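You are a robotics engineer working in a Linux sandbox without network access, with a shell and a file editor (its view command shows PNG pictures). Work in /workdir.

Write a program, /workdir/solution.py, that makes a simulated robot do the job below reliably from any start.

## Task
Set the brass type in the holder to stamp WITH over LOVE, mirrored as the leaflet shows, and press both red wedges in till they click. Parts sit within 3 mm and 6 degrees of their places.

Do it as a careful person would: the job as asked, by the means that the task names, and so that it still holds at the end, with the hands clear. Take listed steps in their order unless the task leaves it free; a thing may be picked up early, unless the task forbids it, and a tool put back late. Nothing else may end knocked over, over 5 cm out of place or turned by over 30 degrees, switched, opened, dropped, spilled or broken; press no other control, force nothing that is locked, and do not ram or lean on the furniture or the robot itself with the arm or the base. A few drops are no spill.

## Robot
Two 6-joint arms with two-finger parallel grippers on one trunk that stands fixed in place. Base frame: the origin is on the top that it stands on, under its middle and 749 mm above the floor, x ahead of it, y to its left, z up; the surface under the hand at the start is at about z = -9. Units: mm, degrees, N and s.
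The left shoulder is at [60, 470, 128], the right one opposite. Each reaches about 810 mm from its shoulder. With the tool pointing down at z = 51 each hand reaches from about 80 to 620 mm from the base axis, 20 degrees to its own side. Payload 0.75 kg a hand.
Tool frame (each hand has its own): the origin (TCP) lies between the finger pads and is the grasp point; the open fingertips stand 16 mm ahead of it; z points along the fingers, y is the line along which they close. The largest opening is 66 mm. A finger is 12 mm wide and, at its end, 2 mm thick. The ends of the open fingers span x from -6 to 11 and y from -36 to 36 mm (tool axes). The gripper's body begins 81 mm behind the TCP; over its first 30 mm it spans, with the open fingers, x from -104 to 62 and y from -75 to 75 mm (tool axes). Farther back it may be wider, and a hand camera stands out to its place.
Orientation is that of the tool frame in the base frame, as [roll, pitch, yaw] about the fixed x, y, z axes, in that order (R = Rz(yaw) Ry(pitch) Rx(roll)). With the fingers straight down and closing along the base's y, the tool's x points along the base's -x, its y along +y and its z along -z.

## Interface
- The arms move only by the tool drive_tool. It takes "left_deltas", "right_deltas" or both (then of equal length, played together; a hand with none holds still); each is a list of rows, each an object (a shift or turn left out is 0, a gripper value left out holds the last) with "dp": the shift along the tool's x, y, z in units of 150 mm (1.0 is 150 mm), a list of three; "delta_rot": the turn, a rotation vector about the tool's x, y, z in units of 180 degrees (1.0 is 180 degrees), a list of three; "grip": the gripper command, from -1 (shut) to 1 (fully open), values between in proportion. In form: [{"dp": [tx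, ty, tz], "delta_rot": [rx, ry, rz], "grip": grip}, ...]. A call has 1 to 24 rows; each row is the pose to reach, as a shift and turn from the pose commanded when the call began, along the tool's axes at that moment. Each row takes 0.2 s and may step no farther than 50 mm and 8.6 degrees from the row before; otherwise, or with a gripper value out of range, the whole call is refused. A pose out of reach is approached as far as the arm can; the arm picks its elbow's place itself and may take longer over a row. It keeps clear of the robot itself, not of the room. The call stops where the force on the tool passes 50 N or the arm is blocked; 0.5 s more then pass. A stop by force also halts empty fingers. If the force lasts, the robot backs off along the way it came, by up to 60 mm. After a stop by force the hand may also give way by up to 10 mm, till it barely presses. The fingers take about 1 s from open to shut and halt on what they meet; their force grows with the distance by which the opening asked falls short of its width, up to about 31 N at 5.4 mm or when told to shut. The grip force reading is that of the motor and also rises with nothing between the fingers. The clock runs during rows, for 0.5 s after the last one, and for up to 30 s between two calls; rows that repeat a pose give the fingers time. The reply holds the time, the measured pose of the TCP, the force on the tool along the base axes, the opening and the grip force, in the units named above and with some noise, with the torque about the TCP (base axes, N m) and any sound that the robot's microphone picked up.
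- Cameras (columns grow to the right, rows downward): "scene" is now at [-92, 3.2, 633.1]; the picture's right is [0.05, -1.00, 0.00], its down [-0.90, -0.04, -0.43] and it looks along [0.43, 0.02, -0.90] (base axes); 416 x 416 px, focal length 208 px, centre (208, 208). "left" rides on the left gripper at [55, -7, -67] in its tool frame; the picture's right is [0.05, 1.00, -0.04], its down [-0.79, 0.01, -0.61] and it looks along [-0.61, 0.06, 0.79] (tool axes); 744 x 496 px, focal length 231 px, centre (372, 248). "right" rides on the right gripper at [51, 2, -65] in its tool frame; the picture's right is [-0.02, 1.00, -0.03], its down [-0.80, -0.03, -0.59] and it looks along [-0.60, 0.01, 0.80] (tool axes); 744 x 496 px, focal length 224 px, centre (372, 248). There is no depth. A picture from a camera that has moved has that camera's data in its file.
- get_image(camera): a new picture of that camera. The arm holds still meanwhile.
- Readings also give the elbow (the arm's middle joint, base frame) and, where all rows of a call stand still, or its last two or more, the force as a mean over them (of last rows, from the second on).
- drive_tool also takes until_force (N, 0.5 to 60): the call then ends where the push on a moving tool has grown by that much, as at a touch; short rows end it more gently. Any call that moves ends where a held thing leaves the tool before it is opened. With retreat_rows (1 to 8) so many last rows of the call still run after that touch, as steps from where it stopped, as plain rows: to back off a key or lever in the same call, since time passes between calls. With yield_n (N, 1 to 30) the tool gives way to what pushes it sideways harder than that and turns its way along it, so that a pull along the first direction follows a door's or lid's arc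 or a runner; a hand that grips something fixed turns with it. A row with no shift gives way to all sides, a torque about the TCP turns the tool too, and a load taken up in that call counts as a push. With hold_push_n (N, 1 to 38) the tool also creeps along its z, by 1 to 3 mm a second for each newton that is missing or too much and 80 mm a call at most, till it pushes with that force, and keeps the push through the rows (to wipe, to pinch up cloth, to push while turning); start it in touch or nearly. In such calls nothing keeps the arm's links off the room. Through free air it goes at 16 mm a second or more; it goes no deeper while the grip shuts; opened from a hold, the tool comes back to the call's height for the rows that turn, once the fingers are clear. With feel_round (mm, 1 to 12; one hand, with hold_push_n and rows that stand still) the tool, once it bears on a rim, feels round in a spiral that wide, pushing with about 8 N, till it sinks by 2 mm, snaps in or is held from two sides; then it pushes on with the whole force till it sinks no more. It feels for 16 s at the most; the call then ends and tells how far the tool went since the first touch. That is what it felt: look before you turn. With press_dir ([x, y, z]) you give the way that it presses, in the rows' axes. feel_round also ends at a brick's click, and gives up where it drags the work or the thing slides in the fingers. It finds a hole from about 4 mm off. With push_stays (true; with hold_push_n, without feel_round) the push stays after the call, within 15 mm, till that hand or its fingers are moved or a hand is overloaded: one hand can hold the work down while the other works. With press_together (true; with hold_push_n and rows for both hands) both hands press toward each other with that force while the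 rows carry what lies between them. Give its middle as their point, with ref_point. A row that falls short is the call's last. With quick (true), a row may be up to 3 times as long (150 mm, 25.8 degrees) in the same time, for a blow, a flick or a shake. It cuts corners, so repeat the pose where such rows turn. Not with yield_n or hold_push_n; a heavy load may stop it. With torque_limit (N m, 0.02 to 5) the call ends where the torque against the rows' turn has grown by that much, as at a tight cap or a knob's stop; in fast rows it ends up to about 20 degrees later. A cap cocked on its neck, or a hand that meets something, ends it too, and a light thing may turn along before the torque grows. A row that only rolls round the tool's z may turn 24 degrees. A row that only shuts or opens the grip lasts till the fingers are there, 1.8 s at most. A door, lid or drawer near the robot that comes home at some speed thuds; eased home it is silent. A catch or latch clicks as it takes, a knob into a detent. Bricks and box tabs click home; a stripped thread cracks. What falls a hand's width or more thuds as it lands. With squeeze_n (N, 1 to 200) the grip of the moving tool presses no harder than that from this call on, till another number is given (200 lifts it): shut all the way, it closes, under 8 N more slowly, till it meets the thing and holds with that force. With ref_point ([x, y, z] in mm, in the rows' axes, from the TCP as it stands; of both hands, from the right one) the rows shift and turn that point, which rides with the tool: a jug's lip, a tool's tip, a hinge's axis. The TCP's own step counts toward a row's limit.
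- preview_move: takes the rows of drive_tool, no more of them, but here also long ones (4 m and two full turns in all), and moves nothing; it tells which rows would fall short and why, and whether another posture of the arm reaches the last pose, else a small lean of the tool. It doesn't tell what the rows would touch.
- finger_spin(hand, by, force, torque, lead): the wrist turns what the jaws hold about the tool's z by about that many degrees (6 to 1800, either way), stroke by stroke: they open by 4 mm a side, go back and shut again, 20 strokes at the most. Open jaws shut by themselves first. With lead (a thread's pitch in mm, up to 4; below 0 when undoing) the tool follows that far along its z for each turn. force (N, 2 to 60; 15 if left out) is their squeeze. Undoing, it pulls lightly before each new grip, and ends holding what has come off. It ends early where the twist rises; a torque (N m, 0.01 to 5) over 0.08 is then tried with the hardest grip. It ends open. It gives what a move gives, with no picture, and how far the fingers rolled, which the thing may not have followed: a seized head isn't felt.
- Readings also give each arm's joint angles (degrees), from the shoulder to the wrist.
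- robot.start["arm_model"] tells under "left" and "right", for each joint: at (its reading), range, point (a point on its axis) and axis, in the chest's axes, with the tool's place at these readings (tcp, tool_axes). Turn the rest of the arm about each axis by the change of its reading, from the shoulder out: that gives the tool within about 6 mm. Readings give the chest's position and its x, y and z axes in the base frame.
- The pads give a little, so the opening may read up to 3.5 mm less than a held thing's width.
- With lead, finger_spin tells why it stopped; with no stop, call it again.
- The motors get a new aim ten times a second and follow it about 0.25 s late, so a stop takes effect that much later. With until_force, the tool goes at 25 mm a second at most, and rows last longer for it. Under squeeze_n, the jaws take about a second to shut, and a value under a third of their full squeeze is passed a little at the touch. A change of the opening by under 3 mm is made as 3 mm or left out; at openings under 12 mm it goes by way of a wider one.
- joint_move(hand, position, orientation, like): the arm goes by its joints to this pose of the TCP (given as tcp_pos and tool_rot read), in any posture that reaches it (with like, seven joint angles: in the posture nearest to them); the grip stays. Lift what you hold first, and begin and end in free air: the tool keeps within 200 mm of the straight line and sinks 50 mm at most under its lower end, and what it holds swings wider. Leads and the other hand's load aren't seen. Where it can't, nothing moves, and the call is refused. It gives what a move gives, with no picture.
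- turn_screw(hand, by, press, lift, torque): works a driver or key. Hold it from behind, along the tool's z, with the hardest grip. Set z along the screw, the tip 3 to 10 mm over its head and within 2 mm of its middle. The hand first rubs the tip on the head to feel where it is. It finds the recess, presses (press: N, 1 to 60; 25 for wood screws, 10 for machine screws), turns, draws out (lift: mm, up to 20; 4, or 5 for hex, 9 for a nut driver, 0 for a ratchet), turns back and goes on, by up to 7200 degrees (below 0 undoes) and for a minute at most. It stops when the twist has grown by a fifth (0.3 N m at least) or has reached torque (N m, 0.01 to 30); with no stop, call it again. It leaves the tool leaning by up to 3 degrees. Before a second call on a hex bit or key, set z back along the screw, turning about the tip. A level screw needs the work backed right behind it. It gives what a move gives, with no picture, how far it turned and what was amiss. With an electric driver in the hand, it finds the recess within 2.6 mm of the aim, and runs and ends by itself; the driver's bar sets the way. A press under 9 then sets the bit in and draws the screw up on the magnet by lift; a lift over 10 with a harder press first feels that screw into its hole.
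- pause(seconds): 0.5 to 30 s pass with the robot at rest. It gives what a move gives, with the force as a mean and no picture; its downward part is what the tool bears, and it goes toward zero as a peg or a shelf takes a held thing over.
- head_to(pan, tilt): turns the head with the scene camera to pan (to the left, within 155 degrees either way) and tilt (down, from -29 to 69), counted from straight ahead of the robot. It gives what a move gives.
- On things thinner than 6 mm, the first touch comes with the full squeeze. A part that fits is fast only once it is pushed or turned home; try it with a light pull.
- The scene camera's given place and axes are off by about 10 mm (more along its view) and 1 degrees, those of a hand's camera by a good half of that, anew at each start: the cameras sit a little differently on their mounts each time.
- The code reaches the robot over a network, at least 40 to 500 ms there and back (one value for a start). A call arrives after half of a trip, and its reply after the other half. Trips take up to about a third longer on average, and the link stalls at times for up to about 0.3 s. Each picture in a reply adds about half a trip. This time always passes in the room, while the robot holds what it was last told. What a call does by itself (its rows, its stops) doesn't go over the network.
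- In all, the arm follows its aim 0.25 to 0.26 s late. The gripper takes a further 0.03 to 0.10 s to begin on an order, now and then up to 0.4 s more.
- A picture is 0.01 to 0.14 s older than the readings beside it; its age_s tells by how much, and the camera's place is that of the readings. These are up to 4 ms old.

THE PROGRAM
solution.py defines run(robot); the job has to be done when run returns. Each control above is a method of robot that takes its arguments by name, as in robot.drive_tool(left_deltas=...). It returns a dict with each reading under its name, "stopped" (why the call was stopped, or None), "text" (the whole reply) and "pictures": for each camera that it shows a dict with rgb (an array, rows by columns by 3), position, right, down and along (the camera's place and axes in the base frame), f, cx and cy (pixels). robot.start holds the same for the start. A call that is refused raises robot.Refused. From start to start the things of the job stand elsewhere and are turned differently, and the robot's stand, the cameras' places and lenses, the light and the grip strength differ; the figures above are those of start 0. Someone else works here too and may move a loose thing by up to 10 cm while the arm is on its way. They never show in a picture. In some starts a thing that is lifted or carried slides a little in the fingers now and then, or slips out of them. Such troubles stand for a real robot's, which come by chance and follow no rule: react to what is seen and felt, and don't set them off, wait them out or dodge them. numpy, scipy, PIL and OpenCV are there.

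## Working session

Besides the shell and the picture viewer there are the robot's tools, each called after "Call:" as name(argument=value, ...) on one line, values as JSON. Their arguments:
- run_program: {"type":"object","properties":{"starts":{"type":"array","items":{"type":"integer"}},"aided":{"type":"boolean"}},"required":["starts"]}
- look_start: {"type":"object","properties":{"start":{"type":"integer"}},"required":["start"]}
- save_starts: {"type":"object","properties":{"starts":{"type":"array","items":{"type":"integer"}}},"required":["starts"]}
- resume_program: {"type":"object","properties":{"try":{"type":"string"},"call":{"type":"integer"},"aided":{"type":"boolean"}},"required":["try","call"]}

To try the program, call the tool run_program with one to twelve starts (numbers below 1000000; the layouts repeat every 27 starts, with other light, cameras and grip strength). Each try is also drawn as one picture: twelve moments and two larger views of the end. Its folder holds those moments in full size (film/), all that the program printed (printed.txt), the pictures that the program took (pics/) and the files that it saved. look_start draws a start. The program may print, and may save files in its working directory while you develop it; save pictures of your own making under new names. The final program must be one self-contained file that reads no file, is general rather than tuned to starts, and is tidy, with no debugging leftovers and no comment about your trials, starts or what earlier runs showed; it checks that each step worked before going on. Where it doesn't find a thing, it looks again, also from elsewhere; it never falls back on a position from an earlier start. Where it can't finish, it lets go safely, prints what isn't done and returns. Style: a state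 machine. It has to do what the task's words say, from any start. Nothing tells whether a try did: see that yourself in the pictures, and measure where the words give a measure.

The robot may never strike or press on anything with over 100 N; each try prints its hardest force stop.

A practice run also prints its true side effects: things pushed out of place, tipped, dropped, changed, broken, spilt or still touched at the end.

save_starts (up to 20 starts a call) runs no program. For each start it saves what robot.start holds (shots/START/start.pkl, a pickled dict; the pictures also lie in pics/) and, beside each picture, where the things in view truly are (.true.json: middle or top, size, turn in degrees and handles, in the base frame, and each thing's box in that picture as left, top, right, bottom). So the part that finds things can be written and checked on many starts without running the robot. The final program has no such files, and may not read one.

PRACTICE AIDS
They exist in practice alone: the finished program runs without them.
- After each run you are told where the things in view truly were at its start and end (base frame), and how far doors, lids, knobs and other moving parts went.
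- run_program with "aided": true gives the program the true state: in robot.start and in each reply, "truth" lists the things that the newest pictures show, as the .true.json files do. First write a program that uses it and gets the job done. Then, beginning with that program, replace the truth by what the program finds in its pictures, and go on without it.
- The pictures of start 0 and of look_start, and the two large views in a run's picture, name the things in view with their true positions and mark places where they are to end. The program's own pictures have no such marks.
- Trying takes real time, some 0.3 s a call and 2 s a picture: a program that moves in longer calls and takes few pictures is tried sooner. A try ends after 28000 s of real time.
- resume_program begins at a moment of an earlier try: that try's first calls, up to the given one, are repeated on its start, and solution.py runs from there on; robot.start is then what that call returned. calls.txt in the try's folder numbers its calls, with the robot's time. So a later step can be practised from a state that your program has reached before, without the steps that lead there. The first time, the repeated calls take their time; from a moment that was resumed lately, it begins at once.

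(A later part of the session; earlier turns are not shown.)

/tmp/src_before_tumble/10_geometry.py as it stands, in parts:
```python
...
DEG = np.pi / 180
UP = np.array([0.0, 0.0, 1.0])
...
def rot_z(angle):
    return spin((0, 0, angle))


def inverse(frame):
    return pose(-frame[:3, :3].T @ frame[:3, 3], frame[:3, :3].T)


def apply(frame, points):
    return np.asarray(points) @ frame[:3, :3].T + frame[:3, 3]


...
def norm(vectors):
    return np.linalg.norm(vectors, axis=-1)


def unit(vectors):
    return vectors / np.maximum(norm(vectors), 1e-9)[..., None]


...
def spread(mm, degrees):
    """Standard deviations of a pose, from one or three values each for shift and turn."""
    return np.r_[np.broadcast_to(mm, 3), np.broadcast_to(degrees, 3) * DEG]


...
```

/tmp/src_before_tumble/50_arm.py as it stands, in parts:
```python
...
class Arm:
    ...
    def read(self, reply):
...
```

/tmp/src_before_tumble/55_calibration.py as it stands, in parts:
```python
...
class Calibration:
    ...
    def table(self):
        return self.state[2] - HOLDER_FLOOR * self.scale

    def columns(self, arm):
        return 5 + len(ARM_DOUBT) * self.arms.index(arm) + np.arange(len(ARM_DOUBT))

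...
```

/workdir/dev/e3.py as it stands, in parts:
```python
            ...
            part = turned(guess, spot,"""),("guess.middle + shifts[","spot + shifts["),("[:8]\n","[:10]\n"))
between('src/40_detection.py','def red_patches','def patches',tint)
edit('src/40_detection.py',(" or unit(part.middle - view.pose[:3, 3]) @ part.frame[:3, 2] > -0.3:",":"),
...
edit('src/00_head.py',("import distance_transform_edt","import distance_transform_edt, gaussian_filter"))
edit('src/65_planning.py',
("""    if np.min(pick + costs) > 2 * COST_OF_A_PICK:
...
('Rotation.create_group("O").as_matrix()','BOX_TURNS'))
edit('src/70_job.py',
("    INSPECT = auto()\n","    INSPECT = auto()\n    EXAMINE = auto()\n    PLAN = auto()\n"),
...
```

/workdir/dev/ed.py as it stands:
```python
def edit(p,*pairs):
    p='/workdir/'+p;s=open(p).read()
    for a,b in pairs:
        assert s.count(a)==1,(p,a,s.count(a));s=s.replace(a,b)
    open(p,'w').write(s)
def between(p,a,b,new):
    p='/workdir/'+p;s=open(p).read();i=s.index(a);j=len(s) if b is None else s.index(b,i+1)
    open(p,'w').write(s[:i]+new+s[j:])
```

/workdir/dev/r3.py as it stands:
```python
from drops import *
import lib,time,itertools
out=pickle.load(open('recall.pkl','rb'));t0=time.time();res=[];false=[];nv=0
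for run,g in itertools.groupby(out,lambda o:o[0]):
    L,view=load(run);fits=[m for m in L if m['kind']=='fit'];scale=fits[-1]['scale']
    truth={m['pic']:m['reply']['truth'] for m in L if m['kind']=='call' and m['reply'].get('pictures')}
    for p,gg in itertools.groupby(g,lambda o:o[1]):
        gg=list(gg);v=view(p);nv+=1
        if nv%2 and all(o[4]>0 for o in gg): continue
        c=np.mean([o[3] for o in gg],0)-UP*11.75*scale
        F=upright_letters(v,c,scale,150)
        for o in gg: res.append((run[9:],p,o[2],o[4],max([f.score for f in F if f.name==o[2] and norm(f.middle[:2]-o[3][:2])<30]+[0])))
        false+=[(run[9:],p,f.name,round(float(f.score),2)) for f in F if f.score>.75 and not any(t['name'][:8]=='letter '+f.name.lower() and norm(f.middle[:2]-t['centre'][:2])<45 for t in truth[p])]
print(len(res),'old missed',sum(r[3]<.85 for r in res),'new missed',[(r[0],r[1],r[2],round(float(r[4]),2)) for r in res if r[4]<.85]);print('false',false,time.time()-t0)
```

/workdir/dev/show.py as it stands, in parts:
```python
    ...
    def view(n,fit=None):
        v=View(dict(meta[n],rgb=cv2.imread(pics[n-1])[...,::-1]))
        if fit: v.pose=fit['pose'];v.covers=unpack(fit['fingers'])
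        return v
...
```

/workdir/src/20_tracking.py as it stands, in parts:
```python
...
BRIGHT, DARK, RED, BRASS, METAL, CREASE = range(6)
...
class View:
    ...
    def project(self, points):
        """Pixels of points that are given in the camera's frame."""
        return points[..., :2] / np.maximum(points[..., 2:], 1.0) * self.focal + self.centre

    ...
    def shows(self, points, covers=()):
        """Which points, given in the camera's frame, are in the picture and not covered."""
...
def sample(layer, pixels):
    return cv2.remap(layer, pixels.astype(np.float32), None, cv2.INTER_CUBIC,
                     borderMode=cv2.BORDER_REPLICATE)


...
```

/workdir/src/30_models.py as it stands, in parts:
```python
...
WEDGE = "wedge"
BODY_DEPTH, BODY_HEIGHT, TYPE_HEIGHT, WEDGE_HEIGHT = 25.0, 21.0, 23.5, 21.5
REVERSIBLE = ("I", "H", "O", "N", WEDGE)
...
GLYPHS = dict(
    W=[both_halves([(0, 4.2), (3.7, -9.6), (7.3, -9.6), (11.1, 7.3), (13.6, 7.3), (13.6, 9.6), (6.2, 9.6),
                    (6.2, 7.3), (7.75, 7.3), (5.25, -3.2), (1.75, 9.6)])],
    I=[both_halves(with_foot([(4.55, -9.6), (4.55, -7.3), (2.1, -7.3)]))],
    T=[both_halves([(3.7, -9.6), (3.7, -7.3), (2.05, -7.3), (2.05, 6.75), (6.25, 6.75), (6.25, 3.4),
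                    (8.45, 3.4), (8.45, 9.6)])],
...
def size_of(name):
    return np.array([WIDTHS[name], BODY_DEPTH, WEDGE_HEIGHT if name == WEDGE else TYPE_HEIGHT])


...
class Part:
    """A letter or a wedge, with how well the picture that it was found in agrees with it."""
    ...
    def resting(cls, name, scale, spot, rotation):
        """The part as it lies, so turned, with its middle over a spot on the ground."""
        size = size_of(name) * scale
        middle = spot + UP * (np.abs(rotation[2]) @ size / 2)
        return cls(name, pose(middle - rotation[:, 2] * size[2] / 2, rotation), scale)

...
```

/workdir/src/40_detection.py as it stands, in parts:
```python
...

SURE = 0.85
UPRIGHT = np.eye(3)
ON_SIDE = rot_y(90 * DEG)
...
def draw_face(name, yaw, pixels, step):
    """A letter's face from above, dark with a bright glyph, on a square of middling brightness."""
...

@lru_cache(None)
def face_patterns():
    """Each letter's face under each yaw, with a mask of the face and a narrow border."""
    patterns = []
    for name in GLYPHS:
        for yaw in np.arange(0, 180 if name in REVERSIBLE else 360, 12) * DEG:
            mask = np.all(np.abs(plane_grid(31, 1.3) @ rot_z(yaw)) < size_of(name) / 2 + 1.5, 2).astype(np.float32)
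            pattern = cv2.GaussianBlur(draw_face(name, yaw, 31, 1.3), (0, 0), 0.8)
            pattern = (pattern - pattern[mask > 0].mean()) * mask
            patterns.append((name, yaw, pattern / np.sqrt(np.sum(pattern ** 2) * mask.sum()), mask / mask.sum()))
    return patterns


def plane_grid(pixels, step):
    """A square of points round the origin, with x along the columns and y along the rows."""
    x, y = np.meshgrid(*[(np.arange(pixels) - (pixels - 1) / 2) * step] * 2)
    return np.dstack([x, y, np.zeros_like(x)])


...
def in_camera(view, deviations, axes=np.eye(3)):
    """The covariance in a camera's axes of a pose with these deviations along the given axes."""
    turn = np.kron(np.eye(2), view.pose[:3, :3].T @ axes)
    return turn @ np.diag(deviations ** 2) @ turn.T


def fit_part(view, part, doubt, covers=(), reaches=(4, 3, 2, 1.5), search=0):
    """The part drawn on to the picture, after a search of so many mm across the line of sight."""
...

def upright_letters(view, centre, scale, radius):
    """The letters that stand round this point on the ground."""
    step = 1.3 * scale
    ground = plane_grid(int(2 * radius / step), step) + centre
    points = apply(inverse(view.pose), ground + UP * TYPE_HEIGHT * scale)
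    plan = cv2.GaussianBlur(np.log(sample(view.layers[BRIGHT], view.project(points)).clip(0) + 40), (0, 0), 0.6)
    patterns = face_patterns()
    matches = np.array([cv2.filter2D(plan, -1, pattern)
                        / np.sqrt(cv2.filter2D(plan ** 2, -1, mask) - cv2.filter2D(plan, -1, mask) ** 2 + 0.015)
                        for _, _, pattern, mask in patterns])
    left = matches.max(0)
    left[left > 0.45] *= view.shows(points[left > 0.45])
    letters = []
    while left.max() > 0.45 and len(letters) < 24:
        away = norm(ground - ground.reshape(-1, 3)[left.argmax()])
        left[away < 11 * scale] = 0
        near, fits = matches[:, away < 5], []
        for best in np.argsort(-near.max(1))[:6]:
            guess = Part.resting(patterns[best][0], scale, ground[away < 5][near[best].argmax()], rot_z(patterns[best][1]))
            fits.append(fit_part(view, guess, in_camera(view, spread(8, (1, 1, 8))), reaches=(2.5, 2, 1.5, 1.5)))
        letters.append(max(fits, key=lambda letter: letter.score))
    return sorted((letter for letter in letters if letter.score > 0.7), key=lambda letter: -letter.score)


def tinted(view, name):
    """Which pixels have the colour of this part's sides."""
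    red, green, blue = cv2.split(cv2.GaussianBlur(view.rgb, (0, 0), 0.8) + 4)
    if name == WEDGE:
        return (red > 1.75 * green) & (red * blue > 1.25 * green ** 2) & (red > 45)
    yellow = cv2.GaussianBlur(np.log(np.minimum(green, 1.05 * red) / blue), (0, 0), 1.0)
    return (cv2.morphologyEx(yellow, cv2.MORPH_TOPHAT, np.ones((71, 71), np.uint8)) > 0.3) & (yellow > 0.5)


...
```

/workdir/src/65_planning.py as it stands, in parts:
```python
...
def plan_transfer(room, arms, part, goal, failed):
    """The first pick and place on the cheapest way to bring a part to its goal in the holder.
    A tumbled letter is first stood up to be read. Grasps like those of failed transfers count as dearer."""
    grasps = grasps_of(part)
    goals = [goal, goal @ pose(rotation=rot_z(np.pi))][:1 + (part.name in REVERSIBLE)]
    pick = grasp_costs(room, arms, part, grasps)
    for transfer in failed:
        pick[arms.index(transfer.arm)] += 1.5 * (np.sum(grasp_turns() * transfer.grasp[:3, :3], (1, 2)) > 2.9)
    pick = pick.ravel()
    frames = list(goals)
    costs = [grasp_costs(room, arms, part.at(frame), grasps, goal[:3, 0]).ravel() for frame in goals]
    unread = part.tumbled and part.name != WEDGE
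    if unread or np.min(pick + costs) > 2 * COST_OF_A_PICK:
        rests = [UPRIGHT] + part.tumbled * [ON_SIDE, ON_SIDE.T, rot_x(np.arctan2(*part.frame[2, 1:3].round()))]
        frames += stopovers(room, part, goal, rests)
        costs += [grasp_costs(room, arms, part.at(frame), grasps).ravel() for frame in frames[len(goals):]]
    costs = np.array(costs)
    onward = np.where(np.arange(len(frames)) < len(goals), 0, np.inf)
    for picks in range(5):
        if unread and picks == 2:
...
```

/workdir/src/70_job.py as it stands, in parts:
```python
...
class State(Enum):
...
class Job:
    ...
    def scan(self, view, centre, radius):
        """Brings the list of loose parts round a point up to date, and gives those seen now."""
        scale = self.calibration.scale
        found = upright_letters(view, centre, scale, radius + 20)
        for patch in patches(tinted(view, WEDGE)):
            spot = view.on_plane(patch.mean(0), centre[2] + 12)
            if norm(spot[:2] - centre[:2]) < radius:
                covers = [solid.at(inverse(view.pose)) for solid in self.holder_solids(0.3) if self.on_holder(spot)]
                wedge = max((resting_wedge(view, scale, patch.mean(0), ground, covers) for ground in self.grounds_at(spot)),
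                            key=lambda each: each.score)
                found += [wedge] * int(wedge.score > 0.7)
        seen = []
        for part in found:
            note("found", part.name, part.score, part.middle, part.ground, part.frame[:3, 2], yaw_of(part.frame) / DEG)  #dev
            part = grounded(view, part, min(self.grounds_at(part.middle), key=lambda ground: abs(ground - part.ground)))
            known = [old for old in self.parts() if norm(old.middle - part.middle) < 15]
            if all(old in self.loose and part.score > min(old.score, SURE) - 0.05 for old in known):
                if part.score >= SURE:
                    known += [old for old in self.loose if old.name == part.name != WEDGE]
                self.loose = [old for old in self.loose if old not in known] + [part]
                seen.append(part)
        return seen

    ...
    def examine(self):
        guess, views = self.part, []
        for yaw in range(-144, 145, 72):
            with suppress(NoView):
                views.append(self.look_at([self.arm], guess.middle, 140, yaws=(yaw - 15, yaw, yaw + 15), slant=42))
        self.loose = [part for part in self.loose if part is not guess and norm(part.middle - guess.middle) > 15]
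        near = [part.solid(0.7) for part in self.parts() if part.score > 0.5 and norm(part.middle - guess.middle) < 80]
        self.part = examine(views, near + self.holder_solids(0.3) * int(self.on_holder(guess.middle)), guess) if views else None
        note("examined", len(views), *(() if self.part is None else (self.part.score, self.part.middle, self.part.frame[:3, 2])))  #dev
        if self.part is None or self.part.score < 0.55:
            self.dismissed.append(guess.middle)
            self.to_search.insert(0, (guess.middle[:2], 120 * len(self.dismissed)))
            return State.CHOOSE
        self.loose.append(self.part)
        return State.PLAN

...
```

```bash
cd /workdir/dev && python3 - <<'E'
from ed import *
between('src/40_detection.py','@lru_cache(None)\ndef face_patterns','def plane_grid','''@lru_cache(None)
def face_patterns():
    """Each letter's face under each yaw, and masks of the faces with a narrow border, as columns."""
    patterns, masks = [], []
    for name, yaw in itertools.product(GLYPHS, FACE_YAWS):
        mask = np.all(np.abs(plane_grid(31, 1.3) @ rot_z(yaw)) < size_of(name) / 2 + 1.5, 2).ravel()
        pattern = cv2.GaussianBlur(draw_face(name, yaw, 31, 1.3), (0, 0), 0.8).ravel()
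        patterns.append(unit((pattern - pattern[mask].mean()) * mask) / np.sqrt(mask.sum()))
        masks.append(mask / mask.sum())
    return np.array(patterns, np.float32).T, np.array(masks, np.float32).T


''')
between('src/40_detection.py','def upright_letters','def tinted','''def face_matches(view, centre, scale, radius):
    """Spots on the ground where a letter may stand, and how well each letter matches there under each yaw."""
    step = 1.3 * scale
    ground = plane_grid(int(2 * radius / step), step) + centre
    points = apply(inverse(view.pose), ground + UP * TYPE_HEIGHT * scale)
    plan = cv2.GaussianBlur(np.log(sample(view.layers[BRIGHT], view.project(points)).clip(0) + 40), (0, 0), 0.6)
    inner = np.s_[15:-15, 15:-15]
    busy = cv2.blur((plan - cv2.blur(plan, (7, 7))) ** 2, (11, 11))[inner] > 0.008
    busy[busy] = view.shows(points[inner][busy])
    windows = np.lib.stride_tricks.sliding_window_view(plan, (31, 31))[busy].reshape(-1, 31 * 31)
    patterns, masks = face_patterns()
    matches = windows @ patterns / np.sqrt(windows ** 2 @ masks - (windows @ masks) ** 2 + 0.015)
    return ground[inner][busy], matches.reshape(-1, len(GLYPHS), len(FACE_YAWS))


def upright_letters(view, centre, scale, radius):
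    """The letters that stand round this point on the ground."""
    spots, matches = face_matches(view, centre, scale, radius)
    left, letters = matches.max((1, 2)), []
    while np.any(left > 0.5) and len(letters) < 20:
        away, fits = norm(spots - spots[left.argmax()]), []
        near = matches[away < 9]
        for letter in np.argsort(-near.max((0, 2)))[:4]:
            spot, yaw = np.unravel_index(near[:, letter].argmax(), near[:, letter].shape)
            name = list(GLYPHS)[letter]
            for flip in (0, np.pi)[:1 if name in REVERSIBLE else 2]:
                guess = Part.resting(name, scale, spots[away < 9][spot], rot_z(FACE_YAWS[yaw] + flip))
                fits.append(fit_part(view, guess, in_camera(view, spread(8, (1, 1, 8))), reaches=(2.5, 2, 1.5, 1.5)))
        letters.append(max(fits, key=lambda fit: fit.score))
        left[away < (18 if letters[-1].score >= SURE else 10) * scale] = 0
    return [letter for letter in letters if letter.score > 0.7
            and not any(other.score > letter.score and norm(other.middle - letter.middle) < 15 for other in letters)]


''')
edit('src/40_detection.py',("SURE = 0.85\n","SURE = 0.87\nFACE_YAWS = np.arange(0, 360, 12) * DEG\n"))
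edit('src/65_planning.py',("unread = part.tumbled and part.name != WEDGE","unread = part.name != WEDGE and part.score < SURE"),("A tumbled letter is first stood up to be read.","A letter not yet read is first stood on the table."))
edit('src/70_job.py',("        self.loose.append(self.part)\n        return State.PLAN","        self.part.score = min(self.part.score, SURE - 0.01)\n        self.loose.append(self.part)\n        return State.PLAN"),
("part.score > min(old.score, SURE) - 0.05","part.score > min(old.score - 0.05, SURE)"))
E
python3 r3.py; cd ..; python3 build.py dev; sed -n '/p37 /,/p42 224/p' runs/018_start4/notes.txt | grep -v "calibration\|found" | cut -c1-170 | tail -22; grep -B16 "SETBACK the wedge caught" runs/018_start5/notes.txt | grep -v "calibration\|found" | cut -c1-170; grep -B1 "isn't seen" runs/018_start[59]/notes.txt runs/019*/notes.txt | cut -c1-150
```

```text
197 old missed 42 new missed [('4', 10, 'I', 0.0), ('5', 10, 'O', 0.0), ('5', 12, 'N', 0.0), ('5', 29, 'E', 0.83), ('6', 10, 'I', 0.83), ('6', 10, 'L', 0.0), ('6', 85, 'A', 0.0), ('6', 101, 'N', 0.0), ('7', 13, 'N', 0.0), ('7', 15, 'T', 0.0), ('8', 10, 'F', 0.0), ('9', 12, 'N', 0.0), ('9', 13, 'N', 0.0), ('9', 15, 'A', 0.0), ('10', 81, 'A', 0.0), ('11', 12, 'T', 0.0), ('11', 85, 'E', 0.0), ('11', 96, 'H', 0.0), ('12', 12, 'L', 0.0), ('12', 13, 'N', 0.0), ('12', 15, 'N', 0.85), ('12', 48, 'A', 0.0), ('14', 11, 'L', 0.84)]
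false [('5', 98, 'V', 0.79), ('8', 24, 'I', 0.85)] 27.109955549240112
2027 lines
[95 p37 201s] track 0.97 [ 0. 0.08 -0.58 -0.16 0.14 -0.15] ground -4.39
[97 p38 204s] track 0.962 [-0.09 -0.04 0.13 0.02 -0.18 -0.04] ground -4.23
[97 p38 204s] at grasp [-1.01 0.45 0.62 0.01 -0.16 -0.31] 33.9
[98 p38 206s] closed 24.3 25.1 32.9
[100 p39 208s] in hand T 0.937 [-0.5 0. -0.7 0.1 -0.2 0. ] 0.936 [-0.6 0. -0.7 0.1 -0.3 0. ]
[100 p39 208s] STATE INSERT
[103 p40 217s] in hand T 0.596 [ 0.2 0.1 1.3 -0.3 0.7 -0.1] 0.906 [-0.5 -0. 2.7 -0.1 -1.4 0. ]
[103 p40 217s] holder 0.875 325 [1.48 1.39 1.16] [0.19 0.04 0.03]
[103 p40 217s] over slot [-3.92 -0.17 31.28 0.1 -1.4 -0.04]
[105 p41 219s] in hand T 0.923 [ 0.1 0.1 -0.2 -0.2 0. -0.1] 0.924 [ 0.1 0.1 -0.1 -0.2 0. -0.1]
[105 p41 219s] holder 0.878 318 [1.19 1.18 1.14] [ 0.24 0.11 -0.3 ]
[105 p41 219s] over slot [-2.89 -0.09 24.97 0.32 -0.16 0.09]
[107 p42 222s] in hand T 0.913 [ 0.1 0. -0.1 -0.1 0.1 -0.1] 0.914 [ 0.2 0. -0.1 0. 0.3 -0.1]
[107 p42 222s] holder 0.845 315 [1.15 1.16 1.13] [-0.06 0.1 -0.15]
[107 p42 222s] over slot [-2.01 -0.31 12.47 0.16 0.23 0.22]
[108 p42 224s] SETBACK the T caught on something on its way in
[182 p64 355s] at grasp [-0.74 1.03 -0.56 -0.06 0.05 0.16] 35.9
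[183 p64 357s] closed 25.5 26.6 23.6
[185 p65 359s] in hand wedge 0.919 [-0.5 0. -0.2 0.2 -0.1 -0.1] 0.929 [-0.9 -0. 0.5 -0.1 -0.4 -0.1]
[185 p65 359s] STATE INSERT
[189 p66 372s] in hand wedge 0.878 [-0.1 -0. -0.1 -0.2 -0.3 -0. ] 0.877 [ 0.1 0. -0.6 -0.1 -0.3 -0. ]
[189 p66 372s] holder 0.89 249 [1.15 1.16 1.12] [-0.02 0.14 0.17]
[189 p66 372s] over slot [ 1.1 -0.91 35.99 -0.1 -0.26 0.02]
[191 p67 374s] in hand wedge 0.877 [-0. 0.1 0. -0.1 -0.2 -0.1] 0.875 [-0.1 0.1 -0.1 0. -0.4 -0.1]
[191 p67 374s] holder 0.875 244 [1.13 1.14 1.12] [ 0.04 0.12 -0.04]
[191 p67 374s] over slot [ 0.83 -0.32 25.62 -0.08 -0.47 0.18]
[193 p68 377s] in hand wedge 0.873 [ 0. 0. -0. -0. -0.1 -0. ] 0.88 [ 0.2 0.1 -0.5 -0. -0.3 -0. ]
[193 p68 377s] holder 0.868 218 [1.13 1.14 1.12] [ 0.25 -0.11 0.02]
[193 p68 377s] over slot [-0.9 0.07 13.82 -0.15 -0.16 0.04]
[194 p68 379s] SETBACK the wedge caught on something on its way in
runs/018_start5/notes.txt-[340 p116 637s] found wedge 0.837 [375.64 -27.1 3.33] -5.53 [0.53 0.85 0.03] 56.2
runs/018_start5/notes.txt:[340 p116 637s] SETBACK the wedge isn't seen clearly
--
runs/018_start9/notes.txt-[287 p103 561s] found wedge 0.816 [148.05 192.79 0.05] -7.58 [-0.56 0.83 -0.01] -89.6
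runs/018_start9/notes.txt:[287 p103 561s] SETBACK the wedge isn't seen clearly
```

```bash
cd /workdir && ls && wc -l src/*.py && cat build.py && cat src/70_job.py
```

```text
build.py
dev
pics
runs
shots
solution.py
src
start0
v
   19 src/00_head.py
  106 src/10_geometry.py
   48 src/15_kinematics.py
  196 src/20_tracking.py
  176 src/30_models.py
  157 src/40_detection.py
   99 src/42_examine.py
   93 src/45_overview.py
  209 src/50_arm.py
   99 src/55_calibration.py
  108 src/60_room.py
  194 src/65_planning.py
  473 src/70_job.py
 1977 total
import glob,sys,re
# usage: build.py final | build.py dev [extra.py]
text="".join(open(f).read()+("\n" if True else "") for f in sorted(glob.glob('/workdir/src/*.py'))).rstrip()+"\n"
if sys.argv[1]=='final':
    text="".join(l for l in text.splitlines(True) if not l.rstrip().endswith('#dev'))
else:
    for f in sys.argv[2:]: text+="\n\n"+open(f).read()
    text+=open('/workdir/dev/devtail.py').read()
text=re.sub(r"\n{4,}","\n\n\n",text)
compile(text,'solution.py','exec');open('/workdir/solution.py','w').write(text);print(len(text.splitlines()),'lines')

# ------------------------------------------------------------------------------------- the job

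LINES = (("W", "I", "T", "H", WEDGE), ("L", "O", "V", "E", WEDGE))
PARKED = {"left": pointing_down((285, 450, 270)), "right": pointing_down((285, -450, 270))}
DROP = 3.0
SETBACKS_A_PART, PICKS_A_PART = 8, 16


class State(Enum):
    CLEAR_VIEW = auto()
    OVERVIEW = auto()
    CALIBRATE = auto()
    SURVEY = auto()
    CHOOSE = auto()
    SEARCH = auto()
    INSPECT = auto()
    EXAMINE = auto()
    PLAN = auto()
    PICK = auto()
    PUT_DOWN = auto()
    INSERT = auto()
    CHECK_SLOT = auto()
    PRESS = auto()
    CHECK_ALL = auto()
    RECOVER = auto()
    LET_GO = auto()
    RETREAT = auto()
    DONE = auto()


@dataclass(eq=False)
class Slot:
    """A place in a holder of scale 1, and the part as last seen there, in the holder's frame."""
    name: str
    line: int
    place: np.ndarray
    before: list
    part: Part = None
    locked: bool = False

    @property
    def done(self):
        return self.part is not None and (self.locked or self.name != WEDGE)


def empty_slots():
    slots = []
    for number, (names, y) in enumerate(zip(LINES, (LINE_OFFSET, -LINE_OFFSET)), 1):
        edge, line = CHANNEL_LENGTH / 2, []
        for name in names:
            line.append(Slot(name, number, np.array([edge - WIDTHS[name] / 2, y, 0]), line.copy()))
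            edge -= WIDTHS[name]
        line[-1].place[0] -= (edge + CHANNEL_LENGTH / 2) / 2
        slots += line
    return slots


def around(yaw):
    return yaw + np.arange(-45, 46, 15)


class Job:
    """The state machine. Each state is the method of its name, and returns the next state."""

    def __init__(self, robot):
        self.robot = robot
        self.arms = [Arm(robot, side) for side in ("left", "right")]
        self.arms[0].other, self.arms[1].other = self.arms[::-1]
        self.slots = empty_slots()
        self.loose, self.to_search, self.dismissed, self.failed = [], [], [], []
        self.setbacks, self.picks, self.calibrated = 0, 0, False
        self.calibration = self.room = self.arm = self.slot = self.part = self.transfer = self.in_hand = None

    # What is where.

    def parts(self, without=None):
        placed = [slot.part for slot in self.slots if slot.part not in (None, without)]
        return ([part for part in self.loose if part is not without]
                + [part.at(self.calibration.holder @ part.frame) for part in placed])

    def holder_solids(self, margin=0.0):
        return [solid.at(self.calibration.holder, margin, self.calibration.scale) for solid in holder_model().solids]

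    def lay_out(self, without=None):
        self.room.lay_out(self.calibration.table, self.holder_solids() + [part.solid() for part in self.parts(without)])

    def covers(self, view, point, without=None):
        """The solids that may hide a thing at this point, in the camera's frame."""
        solids = [part.solid(0.7) for part in self.parts(without) if norm(part.middle - point) < 90]
        if norm(self.calibration.holder[:3, 3] - point) < 150:
            solids += self.holder_solids(0.3)
        return [solid.at(inverse(view.pose)) for solid in solids]

    def sight_holder(self, view):
        return self.calibration.sight_holder(self.arm, view, [part.solid(1.0).at(inverse(view.pose)) for part in self.parts()])

    def holder_in(self, view):
        """The holder's pose as this view shows it; if too little of it shows, as calibrated."""
        seen = self.sight_holder(view)
        return self.calibration.holder if seen is None else seen

    def grounds_at(self, spot):
        """The heights at which a part may rest near this spot."""
        holder, scale = self.calibration.holder, self.calibration.scale
        grounds = [self.room.ground_at(spot)]
        if self.on_holder(spot):
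            grounds += [holder[2, 3] + height * scale for height in (0, CHANNEL_DEPTH, TYPE_HEIGHT)]
        return grounds

    def on_holder(self, spot):
        return np.all(np.abs(apply(inverse(self.calibration.holder), spot)[:2]) < (100, 70))

    def scan(self, view, centre, radius):
        """Brings the list of loose parts round a point up to date, and gives those seen now."""
        scale = self.calibration.scale
        found = upright_letters(view, centre, scale, radius + 20)
        for patch in patches(tinted(view, WEDGE)):
            spot = view.on_plane(patch.mean(0), centre[2] + 12)
            if norm(spot[:2] - centre[:2]) < radius:
                covers = [solid.at(inverse(view.pose)) for solid in self.holder_solids(0.3) if self.on_holder(spot)]
                wedge = max((resting_wedge(view, scale, patch.mean(0), ground, covers) for ground in self.grounds_at(spot)),
                            key=lambda each: each.score)
                found += [wedge] * int(wedge.score > 0.7)
        seen = []
        for part in found:
            note("found", part.name, part.score, part.middle, part.ground, part.frame[:3, 2], yaw_of(part.frame) / DEG)  #dev
            part = grounded(view, part, min(self.grounds_at(part.middle), key=lambda ground: abs(ground - part.ground)))
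            known = [old for old in self.parts() if norm(old.middle - part.middle) < 15]
            if all(old in self.loose and part.score > min(old.score - 0.05, SURE) for old in known):
                if part.score >= SURE:
                    known += [old for old in self.loose if old.name == part.name != WEDGE]
                self.loose = [old for old in self.loose if old not in known] + [part]
                seen.append(part)
        return seen

    def lose_part(self, place):
        """Forgets where the part at hand is, and notes where to look for it first."""
        self.loose = [part for part in self.loose if part is not self.part]
        self.to_search = [(place[:2], yaw) for yaw in (0, 120, -120)] + self.usual_places()
        self.in_hand, self.dismissed = None, []

    def usual_places(self):
        places = [tray.mean(0) for tray in self.room.trays] + [self.calibration.holder[:2, 3]]
        if self.slot.name == WEDGE:
            places = [spot + self.room.shift for spot in self.room.overview.red_spots] + places
        table = box((330, 160, 480), (0, 200, -200, 400, -400), (0,))[:, :2]
        return [(place, yaw) for yaw in (80, -80) for place in (*places, *table)]

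    # Moves that several states share.

    def travel(self, arm, goal, speed=170.0, grip=None):
        if self.arm not in (None, arm):
            self.travel(self.arm, PARKED[self.arm.side], grip=WIDE_OPEN)
        self.arm = arm
        self.lay_out(self.part)
        arm.fall_in_step()
        arm.follow(plan_path(self.room, arm, goal), speed, grip)

    def look_at(self, arms, point, distance, **choices):
        self.travel(*plan_look(self.room, arms, point, distance, **choices), grip=WIDE_OPEN)
        return self.arm.look()

    def look_over(self, place, distance, radius, **choices):
        centre = np.r_[place[:2], self.room.ground_at(place)]
        view = self.look_at(self.arms, centre, distance, **choices)
        return view, self.scan(view, centre, radius)

    def track_part(self, search=0):
        view, part = self.arm.look(), self.part
        seen = fit_part(view, part, in_camera(view, spread(3, (1, 1, 4))), self.covers(view, part.middle, part), search=search)
        note("track", seen.score, difference(seen.frame, part.frame) / spread(1, 1), "ground", seen.ground)  #dev
        if seen.score < (0.45 if part.tumbled else 0.68):
            raise Setback(f"the {part.name} is no longer where it was")
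        part.frame = seen.frame

    def see_in_hand(self):
        """Checks that the part is still held, and how. Gives the view, or None if that isn't clear from it."""
        arm, part = self.arm, self.part
        if arm.opening < 0.6 * part.size.min():
            raise Setback(f"the {part.name} has slipped out of the fingers")
        view = arm.look()
        part.frame = arm.hand @ self.in_hand
        seen = held_part(view, part, arm.hand, self.covers(view, part.middle, part))
        if seen.score < 0.55:
            return None
        part.frame, self.in_hand = seen.frame, inverse(arm.hand) @ seen.frame
        return view

    def release(self):
        arm = self.arm
        self.part.frame, self.in_hand = arm.hand @ self.in_hand, None
        arm.set_grip(arm.opening + GRIP_PLAY)
        arm.go(arm.hand @ pose(-HOVER * UP))

    def views_of_holder(self):
        """Views from one side after another, each with the holder's pose as it shows it."""
        for yaw in (0, 120, -120):
            view = self.look_at(self.arms, self.calibration.holder[:3, 3], 150, yaws=around(yaw), slant=5)
            yield view, self.holder_in(view)

    def seen_in_slot(self, view, holder, slot, part):
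        """A part as the view shows it if it sits in this slot, else None; both in the holder's frame."""
        expected = part.at(holder @ part.frame)
        covers = self.covers(view, expected.middle, slot.part or self.part)
        seen = fit_part(view, expected, in_camera(view, spread(2, 2)), covers, search=3)
        height, tilt = seen.frame[2, 3] - holder[2, 3], norm(difference(seen.frame, expected.frame)[3:])
        position = apply(inverse(holder), grounded(view, seen, holder[2, 3]).middle) - UP * part.size / 2
        off = position - slot.place * part.scale
        note("SET", seen.name, seen.score, off, height, tilt / DEG)  #dev
        least_score, most_height, most_tilt = (0.55, 8, 10 * DEG) if slot.name == WEDGE else (0.75, 3.5, 5 * DEG)
        if seen.score < least_score or norm(off[:2]) > 3.5 or height > most_height or tilt > most_tilt:
            return None
        return seen.at(pose(position, part.frame[:3, :3]))

    # The states.

    def clear_view(self):
        for arm in self.arms:
            arm.fall_in_step()
            start, goal = arm.hand, PARKED[arm.side]
            top = max(start[2, 3], 290)
            arm.follow([pointing_down(point) for point in ((*start[:2, 3], top), (goal[0, 3], start[1, 3], top), goal[:3, 3])])
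        return State.OVERVIEW

    def overview(self):
        self.robot.head_to(pan=8 * np.sin(2 * self.setbacks), tilt=62 - 3 * (self.setbacks % 3))
        overview = Overview(View(self.robot.get_image(camera="scene")["pictures"]["scene"]))
        self.calibration = Calibration(self.arms, overview.holder)
        self.room = Room(overview, np.zeros(2))
        note("overview", overview.holder, [tray.mean(0) for tray in overview.trays], overview.red_spots, overview.sides)  #dev
        return State.CALIBRATE

    def calibrate(self):
        for arm, inward in zip(self.arms, (-60, 60)):
            sightings = 0
            for yaw, slant in ((0, 10), (80, 10), (0, 35), (-80, 10), (160, 10), (40, 25), (-40, 25)):
                if sightings < 4:
                    view = self.look_at([arm], self.calibration.holder[:3, 3], 170 if sightings else 220,
                                        yaws=around(inward + yaw), slant=slant)
                    sightings += self.sight_holder(view) is not None
            if sightings < 3:
                raise Setback("the holder isn't found")
            self.room = Room(self.room.overview, self.calibration.holder[:2, 3] - self.room.overview.holder)
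        self.calibrated = True
        return State.SURVEY

    def survey(self):
        for tray in sorted(self.room.trays, key=lambda corners: corners[:, 1].mean()):
            for yaw in (0, 180):
                self.look_over(tray.mean(0), 200, 150, yaws=around(yaw))
        for spot in self.room.overview.red_spots:
            wedges = [part for part in self.loose if part.name == WEDGE]
            if len(wedges) < 2 and all(norm(wedge.middle[:2] - spot - self.room.shift) > 50 for wedge in wedges):
                self.look_over(spot + self.room.shift, 180, 70)
        return State.CHOOSE

    def choose(self):
        open_slots = [slot for slot in self.slots if not slot.done]
        if not open_slots:
            return State.CHECK_ALL
        slot, self.transfer = open_slots[0], None
        if slot is not self.slot:
            self.slot, self.setbacks, self.picks, self.failed = slot, 0, 0, []
            self.to_search = self.usual_places()
            for arm in self.arms:
                arm.clicked = False
        if slot.part is not None:
            return State.PRESS
        parts = [part for part in self.loose if part.name == slot.name]
        if len(parts) < sum(each.name == slot.name for each in open_slots) and self.to_search:
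            return State.SEARCH
        if not parts:
            print(f"The {slot.name} isn't to be found.")
            return State.RETREAT
        self.part = max(parts, key=lambda part: part.score + 0.1 * part.frame[2, 2] + self.on_holder(part.middle))
        return State.INSPECT

    def search(self):
        (place, yaw), name = self.to_search.pop(0), self.slot.name
        with suppress(NoView):
            view, _ = self.look_over(place, 210, 160, yaws=around(yaw), slant=25)
            known = [part for part in self.parts() if part.score > 0.8 or part.name == name]
            for spot in stray_spots(view, name, known, self.calibration.table + 20):
                note("stray", spot)  #dev
                if norm(spot[:2] - place) < 160 and all(norm(spot - other) > 30 for other in self.dismissed):
                    self.loose.append(Part(name, pose(spot - 12 * UP), self.calibration.scale, -norm(spot[:2] - place) / 1000))
        return State.CHOOSE

    def inspect(self):
        part = self.part
        choices = dict(yaws=around(110 * self.setbacks)) if self.setbacks else {}
        _, seen = self.look_over(part.middle, 150, 110, slant=15, **choices)
        same = [each for each in seen if each.name == part.name and norm(each.middle - part.middle) < 45]
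        if same:
            self.part = min(same, key=lambda each: norm(each.middle - part.middle))
            self.loose = [each for each in self.loose if each is not part]
            return State.PLAN if self.part.score >= SURE else State.EXAMINE
        moved = any(each.score >= SURE and (each.name == part.name != WEDGE or norm(each.middle - part.middle) < 15) for each in seen)
        return State.CHOOSE if moved else State.EXAMINE

    def examine(self):
        guess, views = self.part, []
        for yaw in range(-144, 145, 72):
            with suppress(NoView):
                views.append(self.look_at([self.arm], guess.middle, 140, yaws=(yaw - 15, yaw, yaw + 15), slant=42))
        self.loose = [part for part in self.loose if part is not guess and norm(part.middle - guess.middle) > 15]
        near = [part.solid(0.7) for part in self.parts() if part.score > 0.5 and norm(part.middle - guess.middle) < 80]
        self.part = examine(views, near + self.holder_solids(0.3) * int(self.on_holder(guess.middle)), guess) if views else None
        note("examined", len(views), *(() if self.part is None else (self.part.score, self.part.middle, self.part.frame[:3, 2])))  #dev
        if self.part is None or self.part.score < 0.55:
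            self.dismissed.append(guess.middle)
            self.to_search.insert(0, (guess.middle[:2], 120 * len(self.dismissed)))
            return State.CHOOSE
        self.part.score = min(self.part.score, SURE - 0.01)
        self.loose.append(self.part)
        return State.PLAN

    def plan(self):
        self.picks += 1
        if self.picks > PICKS_A_PART:
            print(f"The {self.slot.name} can't be brought to its place.")
            return State.RETREAT
        self.loose = [part for part in self.loose if part.score > 0]
        self.lay_out(self.part)
        goal = self.calibration.holder @ pose(self.slot.place * self.calibration.scale + DROP * UP)
        self.transfer = plan_transfer(self.room, self.arms, self.part, goal, self.failed)
        return State.PICK

    def pick(self):
        arm, grasp, part = self.transfer.arm, self.transfer.grasp, self.part
        span = span_of(part, grasp)
        self.travel(arm, part.frame @ grasp @ pose(-HOVER * UP), grip=span + GRIP_PLAY)
        for back, search in ((17, 5), (0, 0)):
            self.track_part(search)
            arm.go(part.frame @ grasp @ pose(-back * UP))
        self.track_part()
        off = difference(inverse(part.frame @ grasp) @ arm.hand, np.eye(4))
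        note("at grasp", off / spread(1, 1), arm.opening)  #dev
        if norm(off[:3]) > 3.5:
            raise Setback(f"the fingers didn't get round the {part.name}")
        arm.set_grip(0)
        note("closed", arm.opening, span, arm.reply[f"{arm.side}_gripper_force"])  #dev
        if not -4 < arm.opening - span < (3.5 if part.tumbled else 1.5):
            raise Setback(f"the fingers didn't close on the {part.name}")
        self.in_hand = inverse(grasp @ nudged(np.eye(4), off * (1, 0, 1, 0, 1, 0)))
        arm.go(shifted(arm.hand, 30 * UP))
        self.see_in_hand()
        return State.INSERT if self.transfer.final else State.PUT_DOWN

    def put_down(self):
        arm, target = self.arm, self.transfer.target
        self.travel(arm, shifted(target, 20 * UP) @ inverse(self.in_hand), 100)
        self.see_in_hand()
        arm.go(shifted(target, 0.5 * UP) @ inverse(self.in_hand), 40, touching=True)
        self.release()
        return State.CHOOSE

    def insert(self):
        arm, slot, scale = self.arm, self.slot, self.calibration.scale
        holder = self.calibration.holder
        seat = pose(slot.place * scale, np.round(holder[:3, :3].T @ self.transfer.target[:3, :3]))
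        slack = max([0.0] + [other.place[0] * scale - other.part.frame[0, 3] for other in slot.before[-1:]])
        aside = slack / 2 if slot.name == WEDGE else slack + 3.0

        def hand_for(aside, height):
            return holder @ shifted(seat, (-aside, 0, height)) @ inverse(self.in_hand)

        self.travel(arm, hand_for(aside, 36), 100)
        for height in (27, 13, DROP):
            view = self.see_in_hand()
            if view is None:
                raise Setback(f"the {slot.name} sits oddly in the fingers")
            holder = self.holder_in(view)
            note("over slot", difference(inverse(holder) @ arm.hand @ self.in_hand, seat) / spread(1, 1))  #dev
            arm.go(hand_for(aside, height), 40, touching=height == DROP)
            if arm.hand[2, 3] > hand_for(aside, height)[2, 3] + 4.5:
                raise Setback(f"the {slot.name} caught on something on its way in")
        note("down", difference(inverse(holder) @ arm.hand @ self.in_hand, seat) / spread(1, 1))  #dev
        if slot.name != WEDGE:
            arm.go(hand_for(-1.0, DROP - 0.5), 20, touching=True)
        note("slid", difference(inverse(holder) @ arm.hand @ self.in_hand, seat) / spread(1, 1))  #dev
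        self.release()
        self.part.frame = holder @ seat
        return State.CHECK_SLOT

    def check_slot(self):
        view, slot, part = self.arm.look(), self.slot, self.part
        seated = part.at(pose(slot.place * part.scale, np.round(self.calibration.holder[:3, :3].T @ part.frame[:3, :3])))
        for view, holder in itertools.chain([(view, self.holder_in(view))], self.views_of_holder()):
            slot.part = self.seen_in_slot(view, holder, slot, seated)
            if slot.part is not None:
                self.loose.remove(part)
                return State.CHOOSE
        self.lose_part(part.middle)
        raise Setback(f"the {slot.name} doesn't sit in its place")

    def press(self):
        slot, holder = self.slot, self.calibration.holder
        top = apply(slot.part.frame, UP * slot.part.size)
        self.lay_out(slot.part)
        arm, hand = plan_press(self.room, self.arms, apply(holder, top))
        self.travel(arm, shifted(hand, 25 * UP), grip=0)
        hand = pose(apply(self.holder_in(arm.look()), top), hand[:3, :3])
        arm.go(shifted(hand, 8 * UP), 40)
        arm.go(shifted(hand, -UP), 20, touching=True)
        arm.press_down()
        arm.go(shifted(arm.hand, HOVER * UP))
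        slot.locked = any(each.clicked for each in self.arms)
        if not slot.locked:
            raise Setback(f"the wedge of line {slot.line} didn't click")
        return State.CHOOSE

    def check_all(self):
        unseen = self.slots
        for view, holder in self.views_of_holder():
            unseen = [slot for slot in unseen if self.seen_in_slot(view, holder, slot, slot.part) is None]
            if not unseen:
                break
        for slot in unseen:
            slot.part = None
        return State.RETREAT

    def recover(self):
        arm = self.arm
        if arm is None:
            return State.CLEAR_VIEW if self.setbacks < SETBACKS_A_PART else State.DONE
        if self.transfer is not None:
            self.failed.append(self.transfer)
        if self.in_hand is not None and arm.opening < 0.6 * self.part.size.min():
            self.lose_part(arm.hand[:3, 3])
        elif arm.stopped:
            arm.back_off()
        if self.in_hand is None and arm.grip == 0 and arm.opening > 4:
            arm.set_grip(arm.opening + GRIP_PLAY)
        arm.go(shifted(arm.hand, max(self.calibration.table + TRAVEL_HEIGHT - arm.hand[2, 3], 10) * UP), touching=True)
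        if self.in_hand is not None:
            self.transfer = plan_put_down(self.room, arm, self.part.at(arm.hand @ self.in_hand))
            return State.PUT_DOWN if self.setbacks < SETBACKS_A_PART else State.LET_GO
        if self.setbacks >= SETBACKS_A_PART:
            return State.RETREAT
        if not self.calibrated:
            self.travel(arm, PARKED[arm.side])
            return State.OVERVIEW
        return State.CHOOSE

    def let_go(self):
        """Sets the part down on whatever lies under it."""
        part = self.part.at(self.arm.hand @ self.in_hand)
        self.arm.go(shifted(self.arm.hand, (self.room.height_at(part.middle) - part.ground) * UP), 40, touching=True)
        self.release()
        return State.RETREAT

    def retreat(self):
        if self.arm is not None:
            self.travel(self.arm, PARKED[self.arm.side], grip=WIDE_OPEN)
        return State.DONE


def run(robot):
    job, state = Job(robot), State.CLEAR_VIEW
    while state is not State.DONE:
        note("STATE", state.name)  #dev
        try:
            state = getattr(job, state.name.lower())()
        except (Setback, robot.Refused) as setback:
            print(f"{state.name}: {setback}")
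            note("SETBACK", setback)  #dev
            job.setbacks += 1
            state = State.RECOVER if job.setbacks < SETBACKS_A_PART + 4 else State.DONE
    for slot in job.slots:
        if not slot.done:
            print(f"Not done: the {slot.name} of line {slot.line}.")
```

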